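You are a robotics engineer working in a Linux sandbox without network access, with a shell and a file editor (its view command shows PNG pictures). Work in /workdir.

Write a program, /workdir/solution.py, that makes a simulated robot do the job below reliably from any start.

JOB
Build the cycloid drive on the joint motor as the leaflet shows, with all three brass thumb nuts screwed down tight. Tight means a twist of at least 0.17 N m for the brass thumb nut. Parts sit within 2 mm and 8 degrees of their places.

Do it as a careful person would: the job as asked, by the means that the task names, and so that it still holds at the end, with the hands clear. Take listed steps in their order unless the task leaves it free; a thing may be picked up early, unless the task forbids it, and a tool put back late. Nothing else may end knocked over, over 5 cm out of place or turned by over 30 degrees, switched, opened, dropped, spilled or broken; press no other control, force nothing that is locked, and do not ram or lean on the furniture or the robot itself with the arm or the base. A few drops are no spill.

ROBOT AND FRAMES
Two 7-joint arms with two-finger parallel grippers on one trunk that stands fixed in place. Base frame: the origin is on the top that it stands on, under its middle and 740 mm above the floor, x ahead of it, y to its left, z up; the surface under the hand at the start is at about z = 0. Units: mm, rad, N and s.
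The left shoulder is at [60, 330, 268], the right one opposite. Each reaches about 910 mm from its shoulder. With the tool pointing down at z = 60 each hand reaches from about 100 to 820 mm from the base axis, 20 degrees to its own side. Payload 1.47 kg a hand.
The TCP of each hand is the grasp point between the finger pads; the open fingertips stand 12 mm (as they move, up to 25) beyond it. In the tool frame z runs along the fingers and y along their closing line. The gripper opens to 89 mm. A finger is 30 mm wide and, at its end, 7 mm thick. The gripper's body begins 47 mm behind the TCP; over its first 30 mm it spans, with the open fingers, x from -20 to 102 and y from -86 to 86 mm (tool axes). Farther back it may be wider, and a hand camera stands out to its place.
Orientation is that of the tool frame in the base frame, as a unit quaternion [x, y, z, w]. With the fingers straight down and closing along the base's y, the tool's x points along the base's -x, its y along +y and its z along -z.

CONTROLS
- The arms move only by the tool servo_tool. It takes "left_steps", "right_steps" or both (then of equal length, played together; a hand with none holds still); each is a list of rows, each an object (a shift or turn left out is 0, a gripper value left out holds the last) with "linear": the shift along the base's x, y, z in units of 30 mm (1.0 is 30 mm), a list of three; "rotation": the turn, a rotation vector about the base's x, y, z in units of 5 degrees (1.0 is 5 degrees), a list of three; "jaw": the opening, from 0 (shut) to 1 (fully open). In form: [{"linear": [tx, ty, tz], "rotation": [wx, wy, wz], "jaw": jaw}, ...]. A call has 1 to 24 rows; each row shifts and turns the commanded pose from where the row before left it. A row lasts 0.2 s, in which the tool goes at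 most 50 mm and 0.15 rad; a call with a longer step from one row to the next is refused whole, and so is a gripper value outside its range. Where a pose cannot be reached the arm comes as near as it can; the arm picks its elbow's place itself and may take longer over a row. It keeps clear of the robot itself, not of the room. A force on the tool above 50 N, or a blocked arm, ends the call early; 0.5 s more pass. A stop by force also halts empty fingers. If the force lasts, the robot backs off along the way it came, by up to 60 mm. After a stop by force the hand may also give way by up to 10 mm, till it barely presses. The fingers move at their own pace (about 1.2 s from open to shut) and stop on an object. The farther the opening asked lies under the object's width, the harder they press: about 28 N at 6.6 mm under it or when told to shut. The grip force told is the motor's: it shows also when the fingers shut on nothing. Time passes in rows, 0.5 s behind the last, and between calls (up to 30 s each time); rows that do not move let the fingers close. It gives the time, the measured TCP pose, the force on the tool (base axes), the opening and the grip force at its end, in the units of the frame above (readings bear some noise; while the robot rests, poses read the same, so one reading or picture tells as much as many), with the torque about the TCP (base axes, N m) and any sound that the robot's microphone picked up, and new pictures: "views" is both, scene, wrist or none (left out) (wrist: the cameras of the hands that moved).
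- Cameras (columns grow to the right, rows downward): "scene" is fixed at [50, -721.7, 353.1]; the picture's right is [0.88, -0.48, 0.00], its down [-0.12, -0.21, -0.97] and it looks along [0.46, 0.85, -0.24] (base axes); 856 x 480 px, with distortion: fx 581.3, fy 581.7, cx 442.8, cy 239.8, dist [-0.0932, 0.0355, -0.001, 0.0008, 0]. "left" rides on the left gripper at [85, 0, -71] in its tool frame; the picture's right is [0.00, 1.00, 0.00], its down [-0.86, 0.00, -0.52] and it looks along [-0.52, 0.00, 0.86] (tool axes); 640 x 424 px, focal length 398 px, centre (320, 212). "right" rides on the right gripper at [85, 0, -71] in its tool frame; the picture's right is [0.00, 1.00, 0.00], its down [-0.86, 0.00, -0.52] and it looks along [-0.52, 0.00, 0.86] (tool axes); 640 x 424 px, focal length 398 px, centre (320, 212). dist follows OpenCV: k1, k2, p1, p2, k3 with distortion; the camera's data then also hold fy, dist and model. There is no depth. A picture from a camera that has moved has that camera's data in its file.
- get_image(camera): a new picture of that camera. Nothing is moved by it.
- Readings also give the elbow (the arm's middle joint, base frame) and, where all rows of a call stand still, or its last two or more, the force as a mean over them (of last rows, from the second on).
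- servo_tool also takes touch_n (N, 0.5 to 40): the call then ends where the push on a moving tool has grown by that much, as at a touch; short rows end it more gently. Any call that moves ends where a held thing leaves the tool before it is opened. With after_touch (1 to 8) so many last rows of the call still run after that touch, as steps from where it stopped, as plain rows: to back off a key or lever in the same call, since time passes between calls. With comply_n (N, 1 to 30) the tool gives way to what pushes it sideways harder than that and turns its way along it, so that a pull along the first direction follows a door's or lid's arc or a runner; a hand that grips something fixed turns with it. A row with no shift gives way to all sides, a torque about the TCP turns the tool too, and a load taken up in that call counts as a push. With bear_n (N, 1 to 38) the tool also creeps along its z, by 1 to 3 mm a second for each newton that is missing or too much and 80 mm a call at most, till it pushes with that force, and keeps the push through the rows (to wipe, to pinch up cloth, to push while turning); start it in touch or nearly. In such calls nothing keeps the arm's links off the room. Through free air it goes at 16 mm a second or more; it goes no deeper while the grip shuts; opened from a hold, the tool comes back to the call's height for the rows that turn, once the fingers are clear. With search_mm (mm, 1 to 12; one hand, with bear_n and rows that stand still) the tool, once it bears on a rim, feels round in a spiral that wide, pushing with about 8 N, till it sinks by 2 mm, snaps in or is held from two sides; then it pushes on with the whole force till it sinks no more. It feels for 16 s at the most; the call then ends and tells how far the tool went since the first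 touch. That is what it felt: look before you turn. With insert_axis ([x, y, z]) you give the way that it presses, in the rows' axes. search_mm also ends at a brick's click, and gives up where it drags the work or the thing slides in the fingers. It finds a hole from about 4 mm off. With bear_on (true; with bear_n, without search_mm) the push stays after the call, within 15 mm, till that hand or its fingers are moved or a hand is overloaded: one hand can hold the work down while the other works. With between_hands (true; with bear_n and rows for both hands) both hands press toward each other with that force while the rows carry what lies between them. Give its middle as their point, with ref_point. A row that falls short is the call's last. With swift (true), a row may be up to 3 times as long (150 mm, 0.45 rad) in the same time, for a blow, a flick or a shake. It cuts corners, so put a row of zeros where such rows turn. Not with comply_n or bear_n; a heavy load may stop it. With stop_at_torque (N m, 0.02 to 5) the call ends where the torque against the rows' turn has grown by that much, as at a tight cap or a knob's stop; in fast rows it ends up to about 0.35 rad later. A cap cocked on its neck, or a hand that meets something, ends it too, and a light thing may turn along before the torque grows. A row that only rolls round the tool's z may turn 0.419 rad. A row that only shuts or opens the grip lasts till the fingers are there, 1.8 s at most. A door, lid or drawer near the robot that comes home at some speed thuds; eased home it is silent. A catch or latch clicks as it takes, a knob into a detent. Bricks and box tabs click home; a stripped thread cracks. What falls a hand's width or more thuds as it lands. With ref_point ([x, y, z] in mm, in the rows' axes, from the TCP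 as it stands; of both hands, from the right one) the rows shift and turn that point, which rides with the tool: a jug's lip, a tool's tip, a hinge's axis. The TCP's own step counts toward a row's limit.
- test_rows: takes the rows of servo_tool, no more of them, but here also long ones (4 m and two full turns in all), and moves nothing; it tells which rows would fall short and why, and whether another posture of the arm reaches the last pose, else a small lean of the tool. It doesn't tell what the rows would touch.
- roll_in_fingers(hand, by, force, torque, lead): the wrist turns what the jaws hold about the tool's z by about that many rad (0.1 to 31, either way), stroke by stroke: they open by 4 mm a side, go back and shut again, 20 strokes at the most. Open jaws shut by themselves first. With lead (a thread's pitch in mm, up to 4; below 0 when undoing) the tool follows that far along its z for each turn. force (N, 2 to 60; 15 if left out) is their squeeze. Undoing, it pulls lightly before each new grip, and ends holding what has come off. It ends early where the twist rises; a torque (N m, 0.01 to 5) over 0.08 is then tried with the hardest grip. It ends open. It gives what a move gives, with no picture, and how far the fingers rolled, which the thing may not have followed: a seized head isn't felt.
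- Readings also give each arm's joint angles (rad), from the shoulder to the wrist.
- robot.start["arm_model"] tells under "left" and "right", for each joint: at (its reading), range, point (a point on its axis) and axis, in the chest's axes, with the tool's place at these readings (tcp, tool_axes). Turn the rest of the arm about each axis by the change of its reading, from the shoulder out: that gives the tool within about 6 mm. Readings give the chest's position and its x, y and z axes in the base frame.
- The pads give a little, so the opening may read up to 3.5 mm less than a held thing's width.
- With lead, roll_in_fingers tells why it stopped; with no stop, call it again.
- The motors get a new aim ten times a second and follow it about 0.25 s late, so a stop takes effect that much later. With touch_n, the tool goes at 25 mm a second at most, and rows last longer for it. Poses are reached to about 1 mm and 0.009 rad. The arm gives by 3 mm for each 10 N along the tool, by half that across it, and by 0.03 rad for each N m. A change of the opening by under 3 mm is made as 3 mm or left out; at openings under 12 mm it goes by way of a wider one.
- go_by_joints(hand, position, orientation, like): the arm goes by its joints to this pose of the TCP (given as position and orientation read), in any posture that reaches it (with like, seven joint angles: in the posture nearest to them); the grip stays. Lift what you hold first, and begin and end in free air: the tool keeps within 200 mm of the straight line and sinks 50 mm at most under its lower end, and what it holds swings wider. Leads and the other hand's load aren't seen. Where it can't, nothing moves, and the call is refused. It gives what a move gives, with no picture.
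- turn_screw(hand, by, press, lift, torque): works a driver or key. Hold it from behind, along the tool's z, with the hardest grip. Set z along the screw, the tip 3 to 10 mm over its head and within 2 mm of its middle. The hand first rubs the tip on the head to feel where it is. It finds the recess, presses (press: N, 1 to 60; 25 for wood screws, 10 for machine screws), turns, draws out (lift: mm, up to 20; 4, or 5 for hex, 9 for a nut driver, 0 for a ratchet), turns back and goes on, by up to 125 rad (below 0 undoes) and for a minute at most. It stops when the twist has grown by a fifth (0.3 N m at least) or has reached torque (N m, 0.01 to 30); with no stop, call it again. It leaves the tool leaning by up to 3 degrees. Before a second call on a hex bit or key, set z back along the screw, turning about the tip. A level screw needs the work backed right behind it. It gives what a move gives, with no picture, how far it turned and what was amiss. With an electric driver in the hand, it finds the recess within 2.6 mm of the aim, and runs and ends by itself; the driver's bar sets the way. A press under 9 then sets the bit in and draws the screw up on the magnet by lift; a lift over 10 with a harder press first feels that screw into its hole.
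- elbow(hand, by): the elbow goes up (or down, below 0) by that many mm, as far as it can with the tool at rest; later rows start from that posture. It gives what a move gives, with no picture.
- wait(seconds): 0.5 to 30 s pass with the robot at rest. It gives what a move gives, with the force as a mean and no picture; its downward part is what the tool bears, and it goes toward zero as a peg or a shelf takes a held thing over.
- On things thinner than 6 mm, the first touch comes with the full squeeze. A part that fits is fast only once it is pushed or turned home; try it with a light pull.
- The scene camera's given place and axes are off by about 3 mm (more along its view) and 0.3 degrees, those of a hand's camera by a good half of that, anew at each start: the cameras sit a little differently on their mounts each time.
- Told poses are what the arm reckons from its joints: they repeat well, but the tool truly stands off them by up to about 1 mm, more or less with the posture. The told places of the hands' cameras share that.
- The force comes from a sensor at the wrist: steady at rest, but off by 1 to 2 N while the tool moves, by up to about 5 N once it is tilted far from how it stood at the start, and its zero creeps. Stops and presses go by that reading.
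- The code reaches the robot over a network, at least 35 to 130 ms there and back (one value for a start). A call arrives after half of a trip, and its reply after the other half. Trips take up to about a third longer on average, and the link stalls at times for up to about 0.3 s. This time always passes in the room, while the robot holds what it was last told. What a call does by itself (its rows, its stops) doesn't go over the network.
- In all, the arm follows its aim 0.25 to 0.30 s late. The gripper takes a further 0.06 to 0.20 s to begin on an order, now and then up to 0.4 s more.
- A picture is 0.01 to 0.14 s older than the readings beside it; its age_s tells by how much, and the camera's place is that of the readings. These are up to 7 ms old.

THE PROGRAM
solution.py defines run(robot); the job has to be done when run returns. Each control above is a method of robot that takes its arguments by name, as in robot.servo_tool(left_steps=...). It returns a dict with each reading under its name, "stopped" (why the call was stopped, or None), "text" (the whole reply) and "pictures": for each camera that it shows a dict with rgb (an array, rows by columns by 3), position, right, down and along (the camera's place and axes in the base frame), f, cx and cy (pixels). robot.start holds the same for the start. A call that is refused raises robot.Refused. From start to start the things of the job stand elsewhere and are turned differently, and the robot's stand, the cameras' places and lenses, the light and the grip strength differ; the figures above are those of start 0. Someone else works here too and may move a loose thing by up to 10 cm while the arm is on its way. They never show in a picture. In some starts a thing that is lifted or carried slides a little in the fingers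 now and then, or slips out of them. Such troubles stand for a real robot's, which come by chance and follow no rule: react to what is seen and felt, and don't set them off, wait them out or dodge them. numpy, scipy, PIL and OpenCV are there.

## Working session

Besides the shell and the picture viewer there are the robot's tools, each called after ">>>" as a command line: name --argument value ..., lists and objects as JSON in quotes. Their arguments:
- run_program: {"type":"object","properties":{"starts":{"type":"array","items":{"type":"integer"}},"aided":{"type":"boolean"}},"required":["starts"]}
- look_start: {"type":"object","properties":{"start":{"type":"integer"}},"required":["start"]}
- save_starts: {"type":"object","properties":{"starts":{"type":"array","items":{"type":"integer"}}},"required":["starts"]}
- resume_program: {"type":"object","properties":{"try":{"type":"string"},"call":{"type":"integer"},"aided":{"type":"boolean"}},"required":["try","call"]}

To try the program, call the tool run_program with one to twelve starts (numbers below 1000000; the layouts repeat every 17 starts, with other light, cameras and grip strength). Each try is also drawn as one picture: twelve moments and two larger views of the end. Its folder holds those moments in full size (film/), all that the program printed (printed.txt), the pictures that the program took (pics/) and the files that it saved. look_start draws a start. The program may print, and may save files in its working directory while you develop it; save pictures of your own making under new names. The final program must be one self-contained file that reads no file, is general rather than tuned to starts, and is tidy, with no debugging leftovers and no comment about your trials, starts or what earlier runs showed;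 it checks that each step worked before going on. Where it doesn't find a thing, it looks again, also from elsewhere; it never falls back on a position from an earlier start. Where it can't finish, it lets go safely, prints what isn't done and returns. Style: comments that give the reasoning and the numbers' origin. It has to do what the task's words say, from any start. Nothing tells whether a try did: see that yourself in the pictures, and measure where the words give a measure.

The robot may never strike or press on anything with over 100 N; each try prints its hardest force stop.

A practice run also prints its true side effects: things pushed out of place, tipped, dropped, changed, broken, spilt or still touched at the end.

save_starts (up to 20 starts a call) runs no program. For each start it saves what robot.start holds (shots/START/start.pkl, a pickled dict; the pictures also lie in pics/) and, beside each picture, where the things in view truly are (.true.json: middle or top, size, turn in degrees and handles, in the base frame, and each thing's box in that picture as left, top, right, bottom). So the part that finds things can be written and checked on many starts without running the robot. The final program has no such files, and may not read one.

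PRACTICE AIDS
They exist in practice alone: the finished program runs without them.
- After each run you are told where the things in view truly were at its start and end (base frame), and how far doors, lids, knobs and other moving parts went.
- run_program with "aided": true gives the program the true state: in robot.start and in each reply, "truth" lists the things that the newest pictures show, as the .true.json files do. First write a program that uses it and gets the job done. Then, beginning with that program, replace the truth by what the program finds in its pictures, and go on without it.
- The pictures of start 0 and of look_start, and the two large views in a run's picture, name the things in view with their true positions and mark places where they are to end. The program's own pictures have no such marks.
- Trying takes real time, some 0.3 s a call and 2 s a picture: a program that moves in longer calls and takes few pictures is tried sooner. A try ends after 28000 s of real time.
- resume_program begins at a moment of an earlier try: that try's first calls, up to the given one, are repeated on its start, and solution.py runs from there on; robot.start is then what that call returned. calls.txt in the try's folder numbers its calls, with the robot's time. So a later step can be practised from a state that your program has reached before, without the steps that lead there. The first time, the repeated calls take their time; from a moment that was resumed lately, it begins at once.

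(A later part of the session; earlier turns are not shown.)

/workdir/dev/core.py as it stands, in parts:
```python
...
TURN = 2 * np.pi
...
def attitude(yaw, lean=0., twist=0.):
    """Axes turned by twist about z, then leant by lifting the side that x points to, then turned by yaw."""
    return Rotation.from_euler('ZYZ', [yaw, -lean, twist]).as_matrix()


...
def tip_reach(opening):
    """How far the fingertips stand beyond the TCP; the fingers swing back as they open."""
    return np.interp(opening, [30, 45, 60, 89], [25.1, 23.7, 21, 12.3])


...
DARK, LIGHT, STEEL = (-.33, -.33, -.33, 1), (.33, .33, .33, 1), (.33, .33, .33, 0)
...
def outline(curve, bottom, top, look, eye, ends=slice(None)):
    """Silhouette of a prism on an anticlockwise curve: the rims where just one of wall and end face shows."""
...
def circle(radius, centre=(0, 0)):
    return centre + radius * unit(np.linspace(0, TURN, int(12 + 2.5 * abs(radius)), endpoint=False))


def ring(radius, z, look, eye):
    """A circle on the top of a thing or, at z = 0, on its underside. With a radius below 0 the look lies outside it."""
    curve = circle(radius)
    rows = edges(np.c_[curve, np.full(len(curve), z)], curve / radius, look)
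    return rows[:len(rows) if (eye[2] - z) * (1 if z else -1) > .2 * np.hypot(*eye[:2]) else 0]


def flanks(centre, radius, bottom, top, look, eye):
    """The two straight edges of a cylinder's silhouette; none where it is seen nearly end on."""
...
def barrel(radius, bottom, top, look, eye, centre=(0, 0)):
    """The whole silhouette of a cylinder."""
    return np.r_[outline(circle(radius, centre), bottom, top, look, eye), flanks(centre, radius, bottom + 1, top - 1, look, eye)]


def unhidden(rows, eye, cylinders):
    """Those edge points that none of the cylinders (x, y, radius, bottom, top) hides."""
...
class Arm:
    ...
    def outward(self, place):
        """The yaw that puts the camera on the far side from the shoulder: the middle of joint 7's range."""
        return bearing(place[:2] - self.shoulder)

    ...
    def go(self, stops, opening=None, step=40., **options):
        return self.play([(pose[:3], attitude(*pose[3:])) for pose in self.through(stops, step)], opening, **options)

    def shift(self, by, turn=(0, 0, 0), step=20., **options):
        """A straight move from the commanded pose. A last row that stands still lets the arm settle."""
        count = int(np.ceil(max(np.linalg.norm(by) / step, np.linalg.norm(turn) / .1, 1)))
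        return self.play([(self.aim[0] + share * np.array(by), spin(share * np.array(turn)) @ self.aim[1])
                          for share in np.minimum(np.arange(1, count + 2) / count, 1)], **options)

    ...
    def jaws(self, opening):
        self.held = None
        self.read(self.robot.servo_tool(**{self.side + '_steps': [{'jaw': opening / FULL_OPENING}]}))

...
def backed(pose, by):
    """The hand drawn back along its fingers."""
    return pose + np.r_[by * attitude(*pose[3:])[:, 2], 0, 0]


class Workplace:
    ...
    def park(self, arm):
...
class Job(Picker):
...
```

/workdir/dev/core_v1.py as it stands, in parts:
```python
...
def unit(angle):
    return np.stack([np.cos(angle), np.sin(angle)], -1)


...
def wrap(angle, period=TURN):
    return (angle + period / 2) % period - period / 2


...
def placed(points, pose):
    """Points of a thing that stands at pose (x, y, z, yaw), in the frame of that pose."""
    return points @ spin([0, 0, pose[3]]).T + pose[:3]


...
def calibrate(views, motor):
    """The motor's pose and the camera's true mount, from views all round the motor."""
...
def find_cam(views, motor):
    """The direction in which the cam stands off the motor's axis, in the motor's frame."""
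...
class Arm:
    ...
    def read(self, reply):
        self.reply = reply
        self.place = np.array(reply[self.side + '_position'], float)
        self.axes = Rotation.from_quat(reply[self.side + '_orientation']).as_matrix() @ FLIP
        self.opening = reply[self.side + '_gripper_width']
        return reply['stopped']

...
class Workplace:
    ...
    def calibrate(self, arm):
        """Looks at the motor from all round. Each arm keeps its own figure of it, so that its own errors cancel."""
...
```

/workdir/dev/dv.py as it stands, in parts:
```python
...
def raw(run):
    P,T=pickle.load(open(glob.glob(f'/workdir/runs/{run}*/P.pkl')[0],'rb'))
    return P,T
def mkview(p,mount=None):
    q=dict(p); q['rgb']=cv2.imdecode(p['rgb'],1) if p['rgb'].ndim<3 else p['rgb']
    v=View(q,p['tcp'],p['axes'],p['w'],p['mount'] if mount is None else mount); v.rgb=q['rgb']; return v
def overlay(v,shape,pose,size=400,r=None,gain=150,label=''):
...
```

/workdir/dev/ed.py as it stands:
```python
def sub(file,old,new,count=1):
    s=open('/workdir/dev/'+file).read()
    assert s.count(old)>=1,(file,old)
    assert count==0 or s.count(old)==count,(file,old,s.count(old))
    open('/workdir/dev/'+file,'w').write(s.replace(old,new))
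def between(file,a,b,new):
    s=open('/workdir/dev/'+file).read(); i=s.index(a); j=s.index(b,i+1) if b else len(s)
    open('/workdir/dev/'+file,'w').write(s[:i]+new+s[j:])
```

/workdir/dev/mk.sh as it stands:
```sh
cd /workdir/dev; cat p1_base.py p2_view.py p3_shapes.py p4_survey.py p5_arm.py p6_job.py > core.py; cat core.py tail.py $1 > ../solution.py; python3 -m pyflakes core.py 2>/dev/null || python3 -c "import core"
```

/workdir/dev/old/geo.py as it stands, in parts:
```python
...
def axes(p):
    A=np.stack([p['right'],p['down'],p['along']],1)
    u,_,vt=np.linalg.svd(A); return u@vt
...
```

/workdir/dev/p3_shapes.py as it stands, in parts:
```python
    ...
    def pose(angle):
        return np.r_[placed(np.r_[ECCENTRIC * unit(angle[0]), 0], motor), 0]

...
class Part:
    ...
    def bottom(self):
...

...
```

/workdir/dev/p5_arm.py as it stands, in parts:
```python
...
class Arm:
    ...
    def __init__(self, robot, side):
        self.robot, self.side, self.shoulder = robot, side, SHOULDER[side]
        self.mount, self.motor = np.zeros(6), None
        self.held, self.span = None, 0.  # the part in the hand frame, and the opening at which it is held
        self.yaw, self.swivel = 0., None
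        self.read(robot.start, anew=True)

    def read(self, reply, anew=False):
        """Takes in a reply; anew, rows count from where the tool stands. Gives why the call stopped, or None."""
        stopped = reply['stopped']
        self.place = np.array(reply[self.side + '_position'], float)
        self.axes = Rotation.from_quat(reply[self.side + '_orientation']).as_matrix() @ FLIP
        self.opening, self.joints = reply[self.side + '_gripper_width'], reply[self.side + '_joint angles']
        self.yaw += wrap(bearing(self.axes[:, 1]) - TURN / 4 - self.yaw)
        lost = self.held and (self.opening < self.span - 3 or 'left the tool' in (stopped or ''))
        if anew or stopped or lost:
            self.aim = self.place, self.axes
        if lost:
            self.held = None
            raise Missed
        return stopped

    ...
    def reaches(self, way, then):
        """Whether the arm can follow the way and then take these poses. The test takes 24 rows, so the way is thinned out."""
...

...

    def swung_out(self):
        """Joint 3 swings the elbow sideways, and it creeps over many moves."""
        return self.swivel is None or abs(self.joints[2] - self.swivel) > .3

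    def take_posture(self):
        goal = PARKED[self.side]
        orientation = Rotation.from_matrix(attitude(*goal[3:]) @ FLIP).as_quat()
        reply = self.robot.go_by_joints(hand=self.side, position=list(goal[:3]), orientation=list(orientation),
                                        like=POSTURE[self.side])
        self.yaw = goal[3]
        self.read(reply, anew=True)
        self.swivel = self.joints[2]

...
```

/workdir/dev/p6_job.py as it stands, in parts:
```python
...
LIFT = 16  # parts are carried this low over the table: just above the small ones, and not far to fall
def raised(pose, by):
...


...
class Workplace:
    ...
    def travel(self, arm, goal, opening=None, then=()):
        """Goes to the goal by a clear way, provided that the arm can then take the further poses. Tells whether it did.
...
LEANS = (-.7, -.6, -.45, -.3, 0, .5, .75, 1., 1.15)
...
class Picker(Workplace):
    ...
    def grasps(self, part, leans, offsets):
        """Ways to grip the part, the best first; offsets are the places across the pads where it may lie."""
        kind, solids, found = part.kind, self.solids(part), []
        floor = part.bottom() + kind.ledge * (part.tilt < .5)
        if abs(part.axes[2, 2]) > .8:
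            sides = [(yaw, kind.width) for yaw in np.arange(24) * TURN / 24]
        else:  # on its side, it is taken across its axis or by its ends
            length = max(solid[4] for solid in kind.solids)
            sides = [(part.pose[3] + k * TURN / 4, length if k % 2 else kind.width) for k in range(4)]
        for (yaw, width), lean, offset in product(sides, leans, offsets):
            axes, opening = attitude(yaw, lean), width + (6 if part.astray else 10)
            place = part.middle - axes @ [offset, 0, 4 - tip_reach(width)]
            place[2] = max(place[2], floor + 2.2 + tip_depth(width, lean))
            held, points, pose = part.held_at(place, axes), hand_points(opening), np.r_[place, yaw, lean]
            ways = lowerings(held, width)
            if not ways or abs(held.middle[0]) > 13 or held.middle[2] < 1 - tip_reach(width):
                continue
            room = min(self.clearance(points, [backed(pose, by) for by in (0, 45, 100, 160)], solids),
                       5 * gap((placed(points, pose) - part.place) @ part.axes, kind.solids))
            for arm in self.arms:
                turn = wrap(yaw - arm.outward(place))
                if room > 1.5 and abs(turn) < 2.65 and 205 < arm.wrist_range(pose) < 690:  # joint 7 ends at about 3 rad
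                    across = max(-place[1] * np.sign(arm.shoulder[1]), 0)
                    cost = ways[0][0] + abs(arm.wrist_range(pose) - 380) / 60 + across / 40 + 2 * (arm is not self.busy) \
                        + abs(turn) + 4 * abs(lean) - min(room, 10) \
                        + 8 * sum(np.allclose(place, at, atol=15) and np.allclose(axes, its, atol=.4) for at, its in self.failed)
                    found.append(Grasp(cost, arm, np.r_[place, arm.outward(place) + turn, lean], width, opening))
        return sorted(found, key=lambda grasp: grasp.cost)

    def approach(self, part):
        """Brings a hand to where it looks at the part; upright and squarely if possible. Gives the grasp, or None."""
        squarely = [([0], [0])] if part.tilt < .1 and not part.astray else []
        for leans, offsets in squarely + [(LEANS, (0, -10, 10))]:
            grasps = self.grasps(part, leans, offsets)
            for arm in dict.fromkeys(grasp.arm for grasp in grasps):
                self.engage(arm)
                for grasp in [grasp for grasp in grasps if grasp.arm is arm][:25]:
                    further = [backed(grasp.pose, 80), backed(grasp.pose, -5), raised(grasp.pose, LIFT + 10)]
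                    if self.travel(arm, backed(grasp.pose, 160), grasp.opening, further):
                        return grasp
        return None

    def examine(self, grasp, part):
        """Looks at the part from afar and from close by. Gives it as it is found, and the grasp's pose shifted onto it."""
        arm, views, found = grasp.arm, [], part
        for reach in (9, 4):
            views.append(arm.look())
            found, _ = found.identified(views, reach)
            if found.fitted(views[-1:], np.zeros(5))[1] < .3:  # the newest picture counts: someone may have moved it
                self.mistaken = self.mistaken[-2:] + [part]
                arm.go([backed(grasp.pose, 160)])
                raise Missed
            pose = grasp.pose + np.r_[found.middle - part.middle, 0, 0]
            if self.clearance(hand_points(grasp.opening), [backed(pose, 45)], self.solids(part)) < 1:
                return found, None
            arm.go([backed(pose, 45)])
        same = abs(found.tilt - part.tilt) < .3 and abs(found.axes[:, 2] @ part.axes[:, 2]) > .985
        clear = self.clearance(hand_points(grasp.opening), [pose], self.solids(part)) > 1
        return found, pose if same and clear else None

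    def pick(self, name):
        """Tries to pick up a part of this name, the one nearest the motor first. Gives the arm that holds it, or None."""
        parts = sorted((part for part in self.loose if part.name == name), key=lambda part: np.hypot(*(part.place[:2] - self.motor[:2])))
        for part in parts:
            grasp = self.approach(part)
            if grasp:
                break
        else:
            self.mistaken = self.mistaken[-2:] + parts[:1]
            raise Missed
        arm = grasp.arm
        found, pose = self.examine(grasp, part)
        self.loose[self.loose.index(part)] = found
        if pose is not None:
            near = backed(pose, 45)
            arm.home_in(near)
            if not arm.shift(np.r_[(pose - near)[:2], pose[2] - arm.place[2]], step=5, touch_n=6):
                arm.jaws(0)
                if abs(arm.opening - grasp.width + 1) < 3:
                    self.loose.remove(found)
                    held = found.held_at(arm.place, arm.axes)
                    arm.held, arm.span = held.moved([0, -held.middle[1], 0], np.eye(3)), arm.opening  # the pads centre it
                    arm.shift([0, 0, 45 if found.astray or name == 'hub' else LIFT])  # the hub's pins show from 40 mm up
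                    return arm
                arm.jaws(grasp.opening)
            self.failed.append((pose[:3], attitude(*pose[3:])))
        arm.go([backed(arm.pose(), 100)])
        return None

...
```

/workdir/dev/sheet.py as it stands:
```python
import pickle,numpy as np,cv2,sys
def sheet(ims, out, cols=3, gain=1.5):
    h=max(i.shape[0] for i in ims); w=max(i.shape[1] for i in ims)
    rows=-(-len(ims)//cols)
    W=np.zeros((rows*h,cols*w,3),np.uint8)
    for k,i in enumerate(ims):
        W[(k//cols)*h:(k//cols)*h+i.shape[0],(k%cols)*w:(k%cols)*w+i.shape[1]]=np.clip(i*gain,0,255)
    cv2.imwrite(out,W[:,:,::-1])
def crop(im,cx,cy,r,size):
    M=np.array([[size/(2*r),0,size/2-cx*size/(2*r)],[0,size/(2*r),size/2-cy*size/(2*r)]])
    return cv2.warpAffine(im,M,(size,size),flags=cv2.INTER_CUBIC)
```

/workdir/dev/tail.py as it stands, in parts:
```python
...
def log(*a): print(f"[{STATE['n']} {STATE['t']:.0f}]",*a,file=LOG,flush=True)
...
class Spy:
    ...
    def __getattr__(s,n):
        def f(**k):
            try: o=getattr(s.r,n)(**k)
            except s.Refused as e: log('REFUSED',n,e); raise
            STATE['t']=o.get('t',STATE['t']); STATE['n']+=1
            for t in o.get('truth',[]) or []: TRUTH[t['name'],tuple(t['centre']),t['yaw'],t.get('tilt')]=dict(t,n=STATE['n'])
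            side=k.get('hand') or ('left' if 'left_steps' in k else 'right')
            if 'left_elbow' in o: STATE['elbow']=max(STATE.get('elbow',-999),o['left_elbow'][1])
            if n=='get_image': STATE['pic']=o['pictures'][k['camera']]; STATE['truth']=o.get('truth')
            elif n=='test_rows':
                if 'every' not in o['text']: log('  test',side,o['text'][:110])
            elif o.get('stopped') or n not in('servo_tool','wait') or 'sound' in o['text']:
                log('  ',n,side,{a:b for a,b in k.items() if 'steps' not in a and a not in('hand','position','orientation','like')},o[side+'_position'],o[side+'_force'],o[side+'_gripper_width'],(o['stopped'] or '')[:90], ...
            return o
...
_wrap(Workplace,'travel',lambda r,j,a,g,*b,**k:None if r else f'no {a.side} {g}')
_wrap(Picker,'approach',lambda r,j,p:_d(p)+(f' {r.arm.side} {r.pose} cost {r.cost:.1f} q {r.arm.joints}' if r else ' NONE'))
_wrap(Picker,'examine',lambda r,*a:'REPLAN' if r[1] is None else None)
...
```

>>> run_program --starts '[0]' --aided true

```text
start 0: the program ran to its end; ended at 21 s after 104 calls; force stops 0; side effects: none; picture: runs/020_start0/film.png
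truly, at the start (base frame, mm): bronze roller middle [397.0, 255.0, 7.0], turned -110.0 degrees; bronze roller middle [221.0, 187.0, 7.0], turned 35.0 degrees; bronze roller middle [553.0, 264.0, 7.0], turned 132.0 degrees; bronze roller middle [360.0, 454.0, 7.0], turned 80.0 degrees; bronze roller middle [363.0, 354.0, 7.0], turned -90.0 degrees; bronze roller middle [425.0, 188.0, 7.0], turned -5.0 degrees; small bearing middle [266.0, -175.0, 7.0], turned 74.0 degrees; large bearing middle [488.0, 16.0, 5.0], turned -72.0 degrees; lobed disc middle [332.0, -166.0, 9.0], turned -86.0 degrees; output hub middle [174.0, -219.0, 25.0], turned 143.0 degrees; three-armed cover middle [471.0, -170.0, 9.0], turned -89.0 degrees; brass thumb nut middle [198.0, -113.0, 7.0], turned 128.0 degrees; brass thumb nut middle [421.0, 373.0, 7.0], turned -65.0 degrees; brass thumb nut middle [262.0, 131.0, 7.0], turned -130.0 degrees; cycloid drive leaflet middle [657.0, -69.0, 133.0], turned -88.0 degrees
truly, at the end (base frame, mm): bronze roller middle [397.0, 255.0, 7.0], turned -110.0 degrees; bronze roller middle [221.0, 187.0, 7.0], turned 35.0 degrees; bronze roller middle [553.0, 264.0, 7.0], turned 132.0 degrees; bronze roller middle [360.0, 454.0, 7.0], turned 80.0 degrees; bronze roller middle [363.0, 354.0, 7.0], turned -90.0 degrees; bronze roller middle [425.0, 188.0, 7.0], turned -5.0 degrees; small bearing middle [266.0, -175.0, 7.0], turned 74.0 degrees; large bearing middle [488.0, 16.0, 5.0], turned -72.0 degrees; lobed disc middle [332.0, -166.0, 9.0], turned -86.0 degrees; output hub middle [174.0, -219.0, 25.0], turned 143.0 degrees; three-armed cover middle [471.0, -170.0, 9.0], turned -89.0 degrees; brass thumb nut middle [198.0, -113.0, 7.0], turned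 128.0 degrees; brass thumb nut middle [421.0, 373.0, 7.0], turned -65.0 degrees; brass thumb nut middle [262.0, 131.0, 7.0], turned -130.0 degrees
```

```bash
cd /workdir/runs/020_start0; cat log.txt
```

```text
[2 4]    go_by_joints right {} [400.2, -340.2, 359.9] [-0.1, 0.1, 0.0] 88.7  []
[4 10]    go_by_joints left {} [400.0, 340.1, 359.8] [-0.1, 0.0, 0.3] 88.7  []
[6 11] 88 left -1.05 -0.7 ['82', '85', '85', '82']
[6 11] 88 left -1.2 -0.7 ['76', '79', '76', '76']
[6 11] 88 left -1.05 -0.6 ['79', '85', '85', '85']
[6 11] 88 left -1.05 -0.45 ['79', '85', '85', '85']
[6 11] 88 right 2.09 0.5 ['116', 'way', 'way', 'way']
[6 11] 88 right 2.09 0.75 ['85', '85', '85', '140?']
[6 11] 88 right 1.83 0.75 ['85', '85', '82?', '140?']
[6 11] 88 right 2.09 1.0 ['82', '82', '82', '108?']
[6 11] 88 right 2.09 1.15 ['82', '82', '82', '82?']
[6 11] 88 right 0.52 0 ['way', 'way', 'way', 'way']
[6 11] 88 right -1.05 0 ['way', 'way', 'way', 'way']
[6 11] 88 right 2.09 0 ['way', 'way', 'way', 'way']
[8 18] 24 left -1.05 -0.7 ['88', '97', '100', '100']
[8 18] 24 left -1.2 -0.7 ['85', '94', '97', '97']
[8 18] 24 left -1.05 -0.6 ['88', '100', '100', '100']
[8 18] 24 left -1.05 -0.45 ['88', '94', '100', '100']
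[8 18] 24 right 2.09 0.5 ['116', 'way', 'way', 'way']
[8 18] 24 right 2.09 0.75 ['88', '100', '100', '140?']
[8 18] 24 right 1.83 0.75 ['85', '100', '100', '140?']
[8 18] 24 right 2.09 1.0 ['91', '100', '100', '108?']
[8 18] 24 right 2.09 1.15 ['100', '100', '100', '100']
[8 18] 24 right 0.52 0 ['way', 'way', 'way', 'way']
[8 18] 24 right -1.05 0 ['way', 'way', 'way', 'way']
[8 18] 24 right 2.09 0 ['way', 'way', 'way', 'way']
[8 18] cpu 0 elbow y 279.0
```

```bash
cd /workdir/dev; cat > exp_reach.py <<'E'
def _run(robot):
    j=Job(robot)
    for a in j.arms[::-1]: j.park(a)
    a=j.arms[0]
    d=np.array([102-60,256-330.]); d/=np.linalg.norm(d)
    def st(m,r=None): log(m,r,a.place,np.hypot(*(a.place[:2]-a.shoulder)).round(1),a.opening,a.joints)
    for r,step in ((97,20),(90,20),(90,5)):
        p=np.r_[np.array([60,330])+r*d,60,-1.05,-.7]
        st('far',a.go([np.r_[backed(p,160)[:2],300,p[3:]],backed(p,160)],88))
        rows=a.rows([(q[:3],attitude(*q[3:])) for q in (backed(p,80),p)]); rows[0]['jaw']=.2
        log(robot.r.test_rows(left_steps=rows)['text'][:100])
        st('in',a.go([p]))
        a.jaws(14); st('shut')
        st('back',a.shift(45*a.axes[:,2],step=step))
        a.jaws(88)
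        st('out',a.go([backed(p,160)]))
    # elbow as the hand moves about
    j.park(a)
    for x,y,z,t in ((392,136,190,2.1),(392,136,190,0),(335,30,150,0),(335,30,150,-1.5),(335,30,150,1.5),(360,454,190,0),(360,454,190,1.5),(360,454,190,-1.5),(335,30,150,0),(360,454,190,0),(335,30,150,0),(360,454,190,0),(250,454,190,0),(221,187,190,0),(363,354,190,0)):
        p=np.array([x,y,z,0,0.]); p[3]=a.outward(p)+t; s=a.go([p]); e=robot.wait(seconds=.5)['left_elbow']; log(p[:2],t,s,e,a.joints)
E
sh mk.sh exp_reach.py
```

```text
(no output)
```

>>> run_program --starts '[0]' --aided true

```text
start 0: the program ran to its end; ended at 113 s after 58 calls; force stops 0; side effects: none; picture: runs/021_start0/film.png
truly, at the start (base frame, mm): bronze roller middle [397.0, 255.0, 7.0], turned -110.0 degrees; bronze roller middle [221.0, 187.0, 7.0], turned 35.0 degrees; bronze roller middle [553.0, 264.0, 7.0], turned 132.0 degrees; bronze roller middle [360.0, 454.0, 7.0], turned 80.0 degrees; bronze roller middle [363.0, 354.0, 7.0], turned -90.0 degrees; bronze roller middle [425.0, 188.0, 7.0], turned -5.0 degrees; small bearing middle [266.0, -175.0, 7.0], turned 74.0 degrees; large bearing middle [488.0, 16.0, 5.0], turned -72.0 degrees; lobed disc middle [332.0, -166.0, 9.0], turned -86.0 degrees; output hub middle [174.0, -219.0, 25.0], turned 143.0 degrees; three-armed cover middle [471.0, -170.0, 9.0], turned -89.0 degrees; brass thumb nut middle [198.0, -113.0, 7.0], turned 128.0 degrees; brass thumb nut middle [421.0, 373.0, 7.0], turned -65.0 degrees; brass thumb nut middle [262.0, 131.0, 7.0], turned -130.0 degrees; cycloid drive leaflet middle [657.0, -69.0, 133.0], turned -88.0 degrees
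truly, at the end (base frame, mm): bronze roller middle [397.0, 255.0, 7.0], turned -110.0 degrees; bronze roller middle [221.0, 187.0, 7.0], turned 35.0 degrees; bronze roller middle [553.0, 264.0, 7.0], turned 132.0 degrees; bronze roller middle [360.0, 454.0, 7.0], turned 80.0 degrees; bronze roller middle [363.0, 354.0, 7.0], turned -90.0 degrees; bronze roller middle [425.0, 188.0, 7.0], turned -5.0 degrees; small bearing middle [266.0, -175.0, 7.0], turned 74.0 degrees; large bearing middle [488.0, 16.0, 5.0], turned -72.0 degrees; lobed disc middle [332.0, -166.0, 9.0], turned -86.0 degrees; output hub middle [174.0, -219.0, 25.0], turned 143.0 degrees; three-armed cover middle [471.0, -170.0, 9.0], turned -89.0 degrees; brass thumb nut middle [198.0, -113.0, 7.0], turned 128.0 degrees; brass thumb nut middle [421.0, 373.0, 7.0], turned -65.0 degrees; brass thumb nut middle [262.0, 131.0, 7.0], turned -130.0 degrees
```

```bash
cd /workdir/runs/021_start0; cut -c1-220 log.txt
```

```text
[2 4]    go_by_joints right {} [400.2, -340.2, 359.9] [-0.1, 0.1, 0.0] 88.7  []
[4 10]    go_by_joints left {} [400.0, 340.1, 359.8] [-0.1, 0.0, 0.3] 88.7  []
[5 13] far None [158.7 156.8 182.4] 199.3 88.7 [0.066, -0.398, 0.932, 2.449, 0.176, 1.658, -0.262]
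[5 13] every row is in reach
[6 15] in None [107.5 245.8  60.7] 96.7 88.7 [0.175, -0.454, 0.995, 2.918, 0.34, 1.253, -0.311]
[7 17] shut None [109.5 243.8  61.2] 99.4 14.8 [0.176, -0.457, 0.995, 2.915, 0.339, 1.251, -0.312]
[8 18] back None [121.8 220.   95.3] 126.2 14.5 [0.166, -0.483, 0.946, 2.8, 0.291, 1.388, -0.311]
[10 21] out None [159.  156.2 182.8] 200.0 88.1 [0.066, -0.41, 0.93, 2.452, 0.182, 1.655, -0.267]
[11 23] far None [155.5 162.5 183.1] 192.8 88.1 [0.089, -0.429, 0.909, 2.471, 0.185, 1.662, -0.276]
[11 23] every row is in reach
[12 25] in None [103.6 252.2  60. ] 89.2 88.1 [0.194, -0.489, 0.997, 2.941, 0.368, 1.264, -0.33]
[13 27] shut None [109.  244.6  62.8] 98.5 14.5 [0.192, -0.494, 0.986, 2.925, 0.361, 1.265, -0.335]
[14 28] back None [118.2 226.5  95.2] 118.7 13.6 [0.18, -0.524, 0.935, 2.824, 0.312, 1.401, -0.333]
[16 31] out None [155.8 162.5 182.4] 193.0 87.6 [0.077, -0.443, 0.913, 2.475, 0.195, 1.66, -0.29]
[17 33] far None [155.6 162.1 183.4] 193.2 87.6 [0.087, -0.429, 0.908, 2.47, 0.187, 1.663, -0.278]
[17 33] every row is in reach
[18 35] in None [103.8 251.8  60.3] 89.6 87.6 [0.188, -0.492, 0.995, 2.941, 0.37, 1.265, -0.335]
[19 37] shut None [108.7 244.8  62.1] 98.1 14.8 [0.194, -0.499, 0.995, 2.927, 0.367, 1.262, -0.335]
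[20 40] back None [118.1 226.3  95.3] 118.9 13.9 [0.178, -0.524, 0.942, 2.822, 0.312, 1.401, -0.33]
[22 43] out None [156.3 161.9 183.1] 193.7 87.6 [0.073, -0.445, 0.92, 2.471, 0.194, 1.662, -0.288]
[24 47]    go_by_joints left {} [400.0, 340.1, 359.6] [-0.3, 0.2, 0.0] 87.6  []
[26 51] [392. 136.] 2.1 None [-9.2, 226.1, 538.1] [-0.614, -0.496, 1.047, 2.375, 0.483, 1.087, 1.71]
[28 56] [392. 136.] 0 None [14.1, 286.1, 558.9] [-0.202, -0.318, 0.693, 2.403, 0.236, 0.995, -0.192]
[30 59] [335.  30.] 0 None [48.0, 287.9, 562.0] [-0.075, -0.161, 0.89, 2.389, 0.166, 0.862, -0.129]
[32 63] [335.  30.] -1.5 None [55.9, 296.0, 564.0] [0.112, -0.136, 0.707, 2.391, 0.117, 0.857, -1.595]
[34 69] [335.  30.] 1.5 None [30.1, 270.1, 558.0] [-0.319, -0.239, 1.122, 2.386, 0.281, 0.881, 1.283]
[36 74] [360. 454.] 0 None [-4.2, 269.9, 551.9] [-0.623, -0.469, 0.215, 2.588, 0.115, 1.019, -0.101]
[38 78] [360. 454.] 1.5 None [15.9, 233.0, 546.0] [-0.913, -0.515, 0.485, 2.58, 0.267, 1.045, 1.276]
[41 85] [360. 454.] -1.5 None [-20.0, 307.0, 554.0] [-0.321, -0.463, -0.066, 2.592, -0.037, 1.009, -1.471]
[43 90] [335.  30.] 0 None [56.0, 296.0, 564.0] [0.099, -0.138, 0.719, 2.393, 0.115, 0.857, -0.096]
[45 95] [360. 454.] 0 None [-7.0, 279.0, 552.9] [-0.553, -0.461, 0.154, 2.587, 0.077, 1.014, -0.066]
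[47 99] [335.  30.] 0 None [54.9, 294.8, 564.0] [0.094, -0.138, 0.728, 2.391, 0.113, 0.855, -0.084]
[49 104] [360. 454.] 0 None [-7.0, 278.7, 553.9] [-0.553, -0.463, 0.15, 2.585, 0.079, 1.018, -0.068]
[51 106] [250. 454.] 0 None [-96.8, 212.0, 492.0] [-0.63, -0.902, 0.054, 2.848, 0.04, 1.19, -0.037]
[53 110] [221. 187.] 0 None [-168.0, 361.8, 457.0] [0.236, -1.045, 0.431, 2.854, 0.377, 1.306, -0.367]
[55 113] [363. 354.] 0 None [-39.8, 276.2, 542.9] [-0.374, -0.56, 0.272, 2.644, 0.168, 1.049, -0.145]
[55 113] cpu 0 elbow y 361.8
```

```bash
cd /workdir/dev; grep -n -A6 "^def cam_shape" core_v1.py; cat > t1.py <<'E'
exec(open('/workdir/dev/dv.py').read())
P,T=raw('018'); ps=list(P.values())
ims=[]
for vs in (ps[8:12],ps[12:16]):
    vs=[mkview(p,np.zeros(6)) for p in vs]
    m,mount,sh=calibrate(vs,np.array([335,30,0,0.])); print(m,mount,sh)
    a=find_cam(vs,m); print(np.degrees(wrap(a)))
    for v in vs: ims.append(overlay(v,cam_shape,np.r_[placed(np.r_[3*unit(-np.pi/2),0],m),0],350,r=36))
sheet(ims,'/workdir/pics/s.png',4,1)
E
python3 t1.py
```

```text
218:def cam_shape(eye):
219-    return unhidden([outline(circle(6.4), 46, 60, STEEL, eye), flanks((0, 0), 6.4, 48, 58, STEEL, eye)], eye, [(0, 0, 5, 46, 60)])
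220-
221-
222-def roller_shape(eye):
223-    return np.r_[outline(circle(7), .8, 13.2, WARM, eye), flanks((0, 0), 7, 2, 12, WARM, eye)]
224-
[335.42  29.93  -0.    -0.  ] [ 0.12 -1.05 -0.93  1.27 -0.48 -0.32] 0.7784256559766763
-80.31775370108772
[335.02  29.9    0.     0.  ] [ 0.2  -2.53 -0.43  0.94  0.42  0.23] 0.7823871906841339
-73.72502082591677
```

View /workdir/pics/s.png

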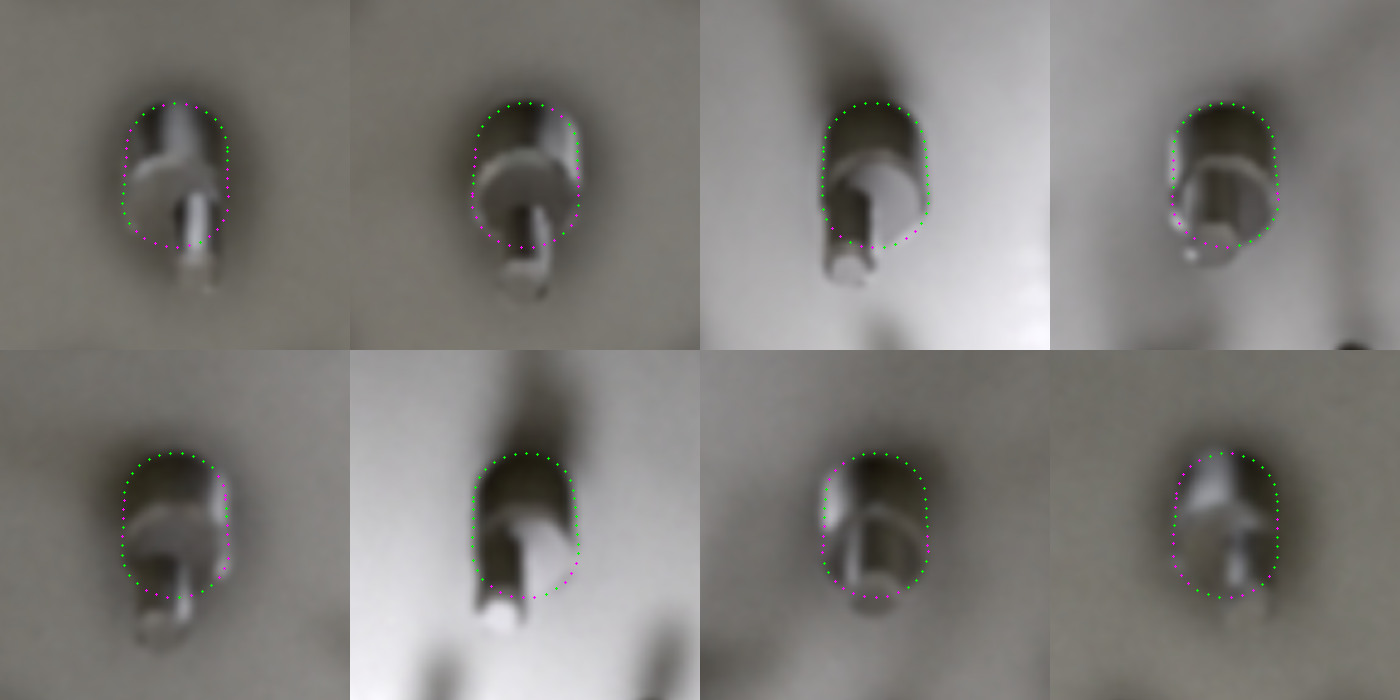

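```bash
cd /workdir/dev; cat > t1.py <<'E'
exec(open('/workdir/dev/dv.py').read())
S=[]
for r in ['013']+[f'015_start{i}' for i in (0,2,3,4,5,6)]+['018']:
    P,T=raw(r); ps=list(P.values())
    g=[l for l in open(glob.glob(f'/workdir/runs/{r}*/log.txt')[0]) if 'calibrate' in l][0].split('motor [')[1].split(']')[0].split()
    for vs in (ps[8:12],ps[12:16]):
        vs=[mkview(p,np.zeros(6)) for p in vs]
        m,mount,sh=calibrate(vs,np.array([float(g[0]),float(g[1]),0,0.])); S.append((vs,m))
pickle.dump(S,open('/tmp/cal.pkl','wb'))
def near(rows,eye): return rows[rows[:,3:5]@eye[:2]>0]
V={'now':lambda eye:unhidden([barrel(6.4,46,60,STEEL,eye)],eye,[(0,0,5,46,60)]),
 'v1':lambda eye:unhidden([outline(circle(6.4),46,60,STEEL,eye),flanks((0,0),6.4,48,58,STEEL,eye)],eye,[(0,0,5,46,60)]),
 'ring':lambda eye:np.r_[barrel(6.4,46,59.5,STEEL,eye),near(ring(6.4,59.3,LIGHT,eye),eye)],
 'ringonly':lambda eye:np.r_[flanks((0,0),6.4,47,59,STEEL,eye),near(ring(6.4,59.3,LIGHT,eye),eye)],
 'ring only2':lambda eye:near(ring(6.4,59.3,LIGHT,eye),eye),
 'ring only3':lambda eye:near(ring(6.4,59.3,STEEL,eye),eye),
 'ring 6.5':lambda eye:np.r_[flanks((0,0),6.5,47,59,STEEL,eye),near(ring(6.5,59,LIGHT,eye),eye)],
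}
for k,f in V.items():
    cam_shape=f; a=np.array([np.degrees(wrap(find_cam(vs,m)+np.pi/2)) for vs,m in S]); print(k,a.round(0),a.mean().round(1),a.std().round(1))
E
python3 t1.py
```

```text
now [ 8. -4.  2.  0. -4. -2.  4. -0. -2. -2.  0.  2.  1. -2. 10. 16.] 1.6 5.3
v1 [ 7. -4.  1. -0. -4. -3.  4. -0. -2. -2.  1.  2.  1. -2. 10. 16.] 1.5 5.2
ring [ 5. -1.  3. -2. -5. -4.  5.  1. -1. -4.  1. -2.  1. -1.  7. 13.] 0.8 4.7
ringonly [ -2.  -6.  -1.  -5.  -1. -12.   2.  -4.  -2.  -7.  -0.  -1.   2.  -0.   8.  -1.] -2.0 4.3
ring only2 [ -2.  -5.  -1. -11.  -2.  -7.  -0.  -4.  -6. -12.  -1.  -3.   5.  -3.   2.  -7.] -3.5 4.2
ring only3 [ -2.  -1.  -3.   6.   1.   5.   5.  -6.  -6. -13.   3.  -0.   4.   0.   5.   3.] 0.1 5.0
ring 6.5 [ -2.  -7.   1.  -8.   1. -12.  -1.  -3.   1.  -3.   0.  -2.   2.  -2.   7.  -3.] -1.9 4.3
```

```bash
cd /workdir/dev; cat > e.py <<'E'
from ed import *
between('p3_shapes.py','def cam_shape','def roller_shape','''def cam_shape(eye):
    """The flanks and the near half of the top's rim; the foot is lost in its own shadow."""
    rim = ring(6.4, 59.3, LIGHT, eye)
    return np.r_[flanks((0, 0), 6.4, 47, 59, STEEL, eye), rim[rim[:, :2] @ eye[:2] > 0]]


''')
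sub('p5_arm.py',"self.opening, self.joints = reply[self.side + '_gripper_width'], reply[self.side + '_joint angles']","self.opening, self.elbow = reply[self.side + '_gripper_width'], np.array(reply[self.side + '_elbow'])")
sub('p5_arm.py',"self.yaw, self.swivel = 0., None","self.yaw, self.usual_swing = 0., None")
between('p5_arm.py','    def swung_out','    def take_posture','''    def swing(self):
        """How far the elbow stands beside the upright plane through shoulder and hand."""
        return (self.elbow[:2] - self.shoulder) @ unit(self.outward(self.place) + TURN / 4)

    def swung_out(self):
        """The elbow can creep round over many moves."""
        return self.usual_swing is None or abs(self.swing() - self.usual_swing) > 70

''')
sub('p5_arm.py',"self.swivel = self.joints[2]","self.usual_swing = self.swing()")
sub('p6_job.py',"""        floor = part.bottom() + kind.ledge * (part.tilt < .5)
""","""        floor, length = part.bottom() + kind.ledge * (part.tilt < .5), max(solid[4] for solid in kind.solids)
""")
sub('p6_job.py',"""            length = max(solid[4] for solid in kind.solids)
""","")
sub('p6_job.py',"""            if not ways or abs(held.middle[0]) > 13 or held.middle[2] < 1 - tip_reach(width):
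                continue
""","""            # The pads have to cover the part's middle or, on an upright part, at least its top 3 mm.
            spots = [held.middle] + [held.place + (length - 3) * held.axes[:, 2]] * int(part.tilt < .5)
            hold = max(min(z + tip_reach(width), 15 - abs(x), 4) for x, _, z in spots)
            if not ways or hold < 1:
                continue
""")
sub('p6_job.py',"+ abs(turn) + 4 * abs(lean) - min(room, 10) \\","+ abs(turn) + 4 * abs(lean) - min(room, 10) - hold \\")
sub('p6_job.py',"(LEANS, (0, -10, 10))","(LEANS, (0, -5, 5, -10, 10))")
sub('p6_job.py',"""                    further = [backed(grasp.pose, 80), backed(grasp.pose, -5), raised(grasp.pose, LIFT + 10)]
                    if self.travel(arm, backed(grasp.pose, 160), grasp.opening, further):
""","""                    if abs(arm.opening - grasp.opening) > 3:
                        arm.jaws(grasp.opening)  # how near the arm goes to the robot's body depends on it
                    if self.travel(arm, backed(grasp.pose, 160), then=[backed(grasp.pose, 80), backed(grasp.pose, -3)]):
""")
sub('p6_job.py',"[:25]:","[:40]:")
sub('p6_job.py',"""> 1
        return found, pose if same and clear else None""","""> 1
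        return found, pose if same and clear and arm.reaches([], [pose]) else None""")
sub('p6_job.py',"""                    arm.shift([0, 0, 45 if found.astray or name == 'hub' else LIFT])  # the hub's pins show from 40 mm up
""","""                    # Further out from among the motor's pins, or from beside the robot; the hub's pins show from 40 mm up.
                    arm.shift(arm.axes[:, 2] * (45 if found.astray or pose[4] or name == 'hub' else LIFT))
""")
sub('tail.py',"q {r.arm.joints}","elbow {r.arm.elbow} swing {r.arm.swing():.0f}")
sub('tail.py',"""            if 'left_elbow' in o: STATE['elbow']=max(STATE.get('elbow',-999),o['left_elbow'][1])""","""            if 'left_elbow' in o and o['left_elbow'][1]>STATE.get('elbow',(-999,))[0]: STATE['elbow']=(o['left_elbow'][1],STATE['n'],o['left_position'])""")
E
python3 e.py; sh mk.sh
```

```text
(no output)
```

>>> run_program --starts '[0]' --aided true

```text
start 0: the program ran to its end; ended at 2733 s after 1751 calls; force stops 5, the hardest at 50 N; side effects: none; picture: runs/022_start0/film.png
truly, at the start (base frame, mm): bronze roller middle [397.0, 255.0, 7.0], turned -110.0 degrees; bronze roller middle [221.0, 187.0, 7.0], turned 35.0 degrees; bronze roller middle [553.0, 264.0, 7.0], turned 132.0 degrees; bronze roller middle [360.0, 454.0, 7.0], turned 80.0 degrees; bronze roller middle [363.0, 354.0, 7.0], turned -90.0 degrees; bronze roller middle [425.0, 188.0, 7.0], turned -5.0 degrees; small bearing middle [266.0, -175.0, 7.0], turned 74.0 degrees; large bearing middle [488.0, 16.0, 5.0], turned -72.0 degrees; lobed disc middle [332.0, -166.0, 9.0], turned -86.0 degrees; output hub middle [174.0, -219.0, 25.0], turned 143.0 degrees; three-armed cover middle [471.0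, -170.0, 9.0], turned -89.0 degrees; brass thumb nut middle [198.0, -113.0, 7.0], turned 128.0 degrees; brass thumb nut middle [421.0, 373.0, 7.0], turned -65.0 degrees; brass thumb nut middle [262.0, 131.0, 7.0], turned -130.0 degrees; cycloid drive leaflet middle [657.0, -69.0, 133.0], turned -88.0 degrees
truly, at the end (base frame, mm): bronze roller middle [306.0, 58.0, 53.0], turned -163.0 degrees; bronze roller middle [335.0, 70.0, 53.0], turned 35.0 degrees; bronze roller middle [307.0, 2.0, 53.0], turned 77.0 degrees; bronze roller middle [295.0, 30.0, 53.0], turned 102.0 degrees; bronze roller middle [363.0, 58.0, 53.0], turned -61.0 degrees; bronze roller middle [363.0, 2.0, 53.0], turned 2.0 degrees; bronze roller middle [335.0, -10.0, 53.0], turned -138.0 degrees; bronze roller middle [375.0, 30.0, 53.0], turned 4.0 degrees; large bearing middle [335.0, 30.0, 74.0], turned -95.0 degrees; lobed disc middle [335.0, 28.0, 55.0], turned -90.0 degrees; output hub middle [335.0, 30.0, 73.0], turned 166.0 degrees; three-armed cover middle [351.0, 30.0, 80.0], turned -89.0 degrees; brass thumb nut middle [304.0, 84.0, 83.0], turned 106.0 degrees; brass thumb nut middle [303.0, -25.0, 83.0], turned -135.0 degrees; brass thumb nut middle [398.0, 30.0, 83.0], turned 147.0 degrees
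Not finished: the nut could not be put in its place. Still to be put on: {'nut': 1}
```

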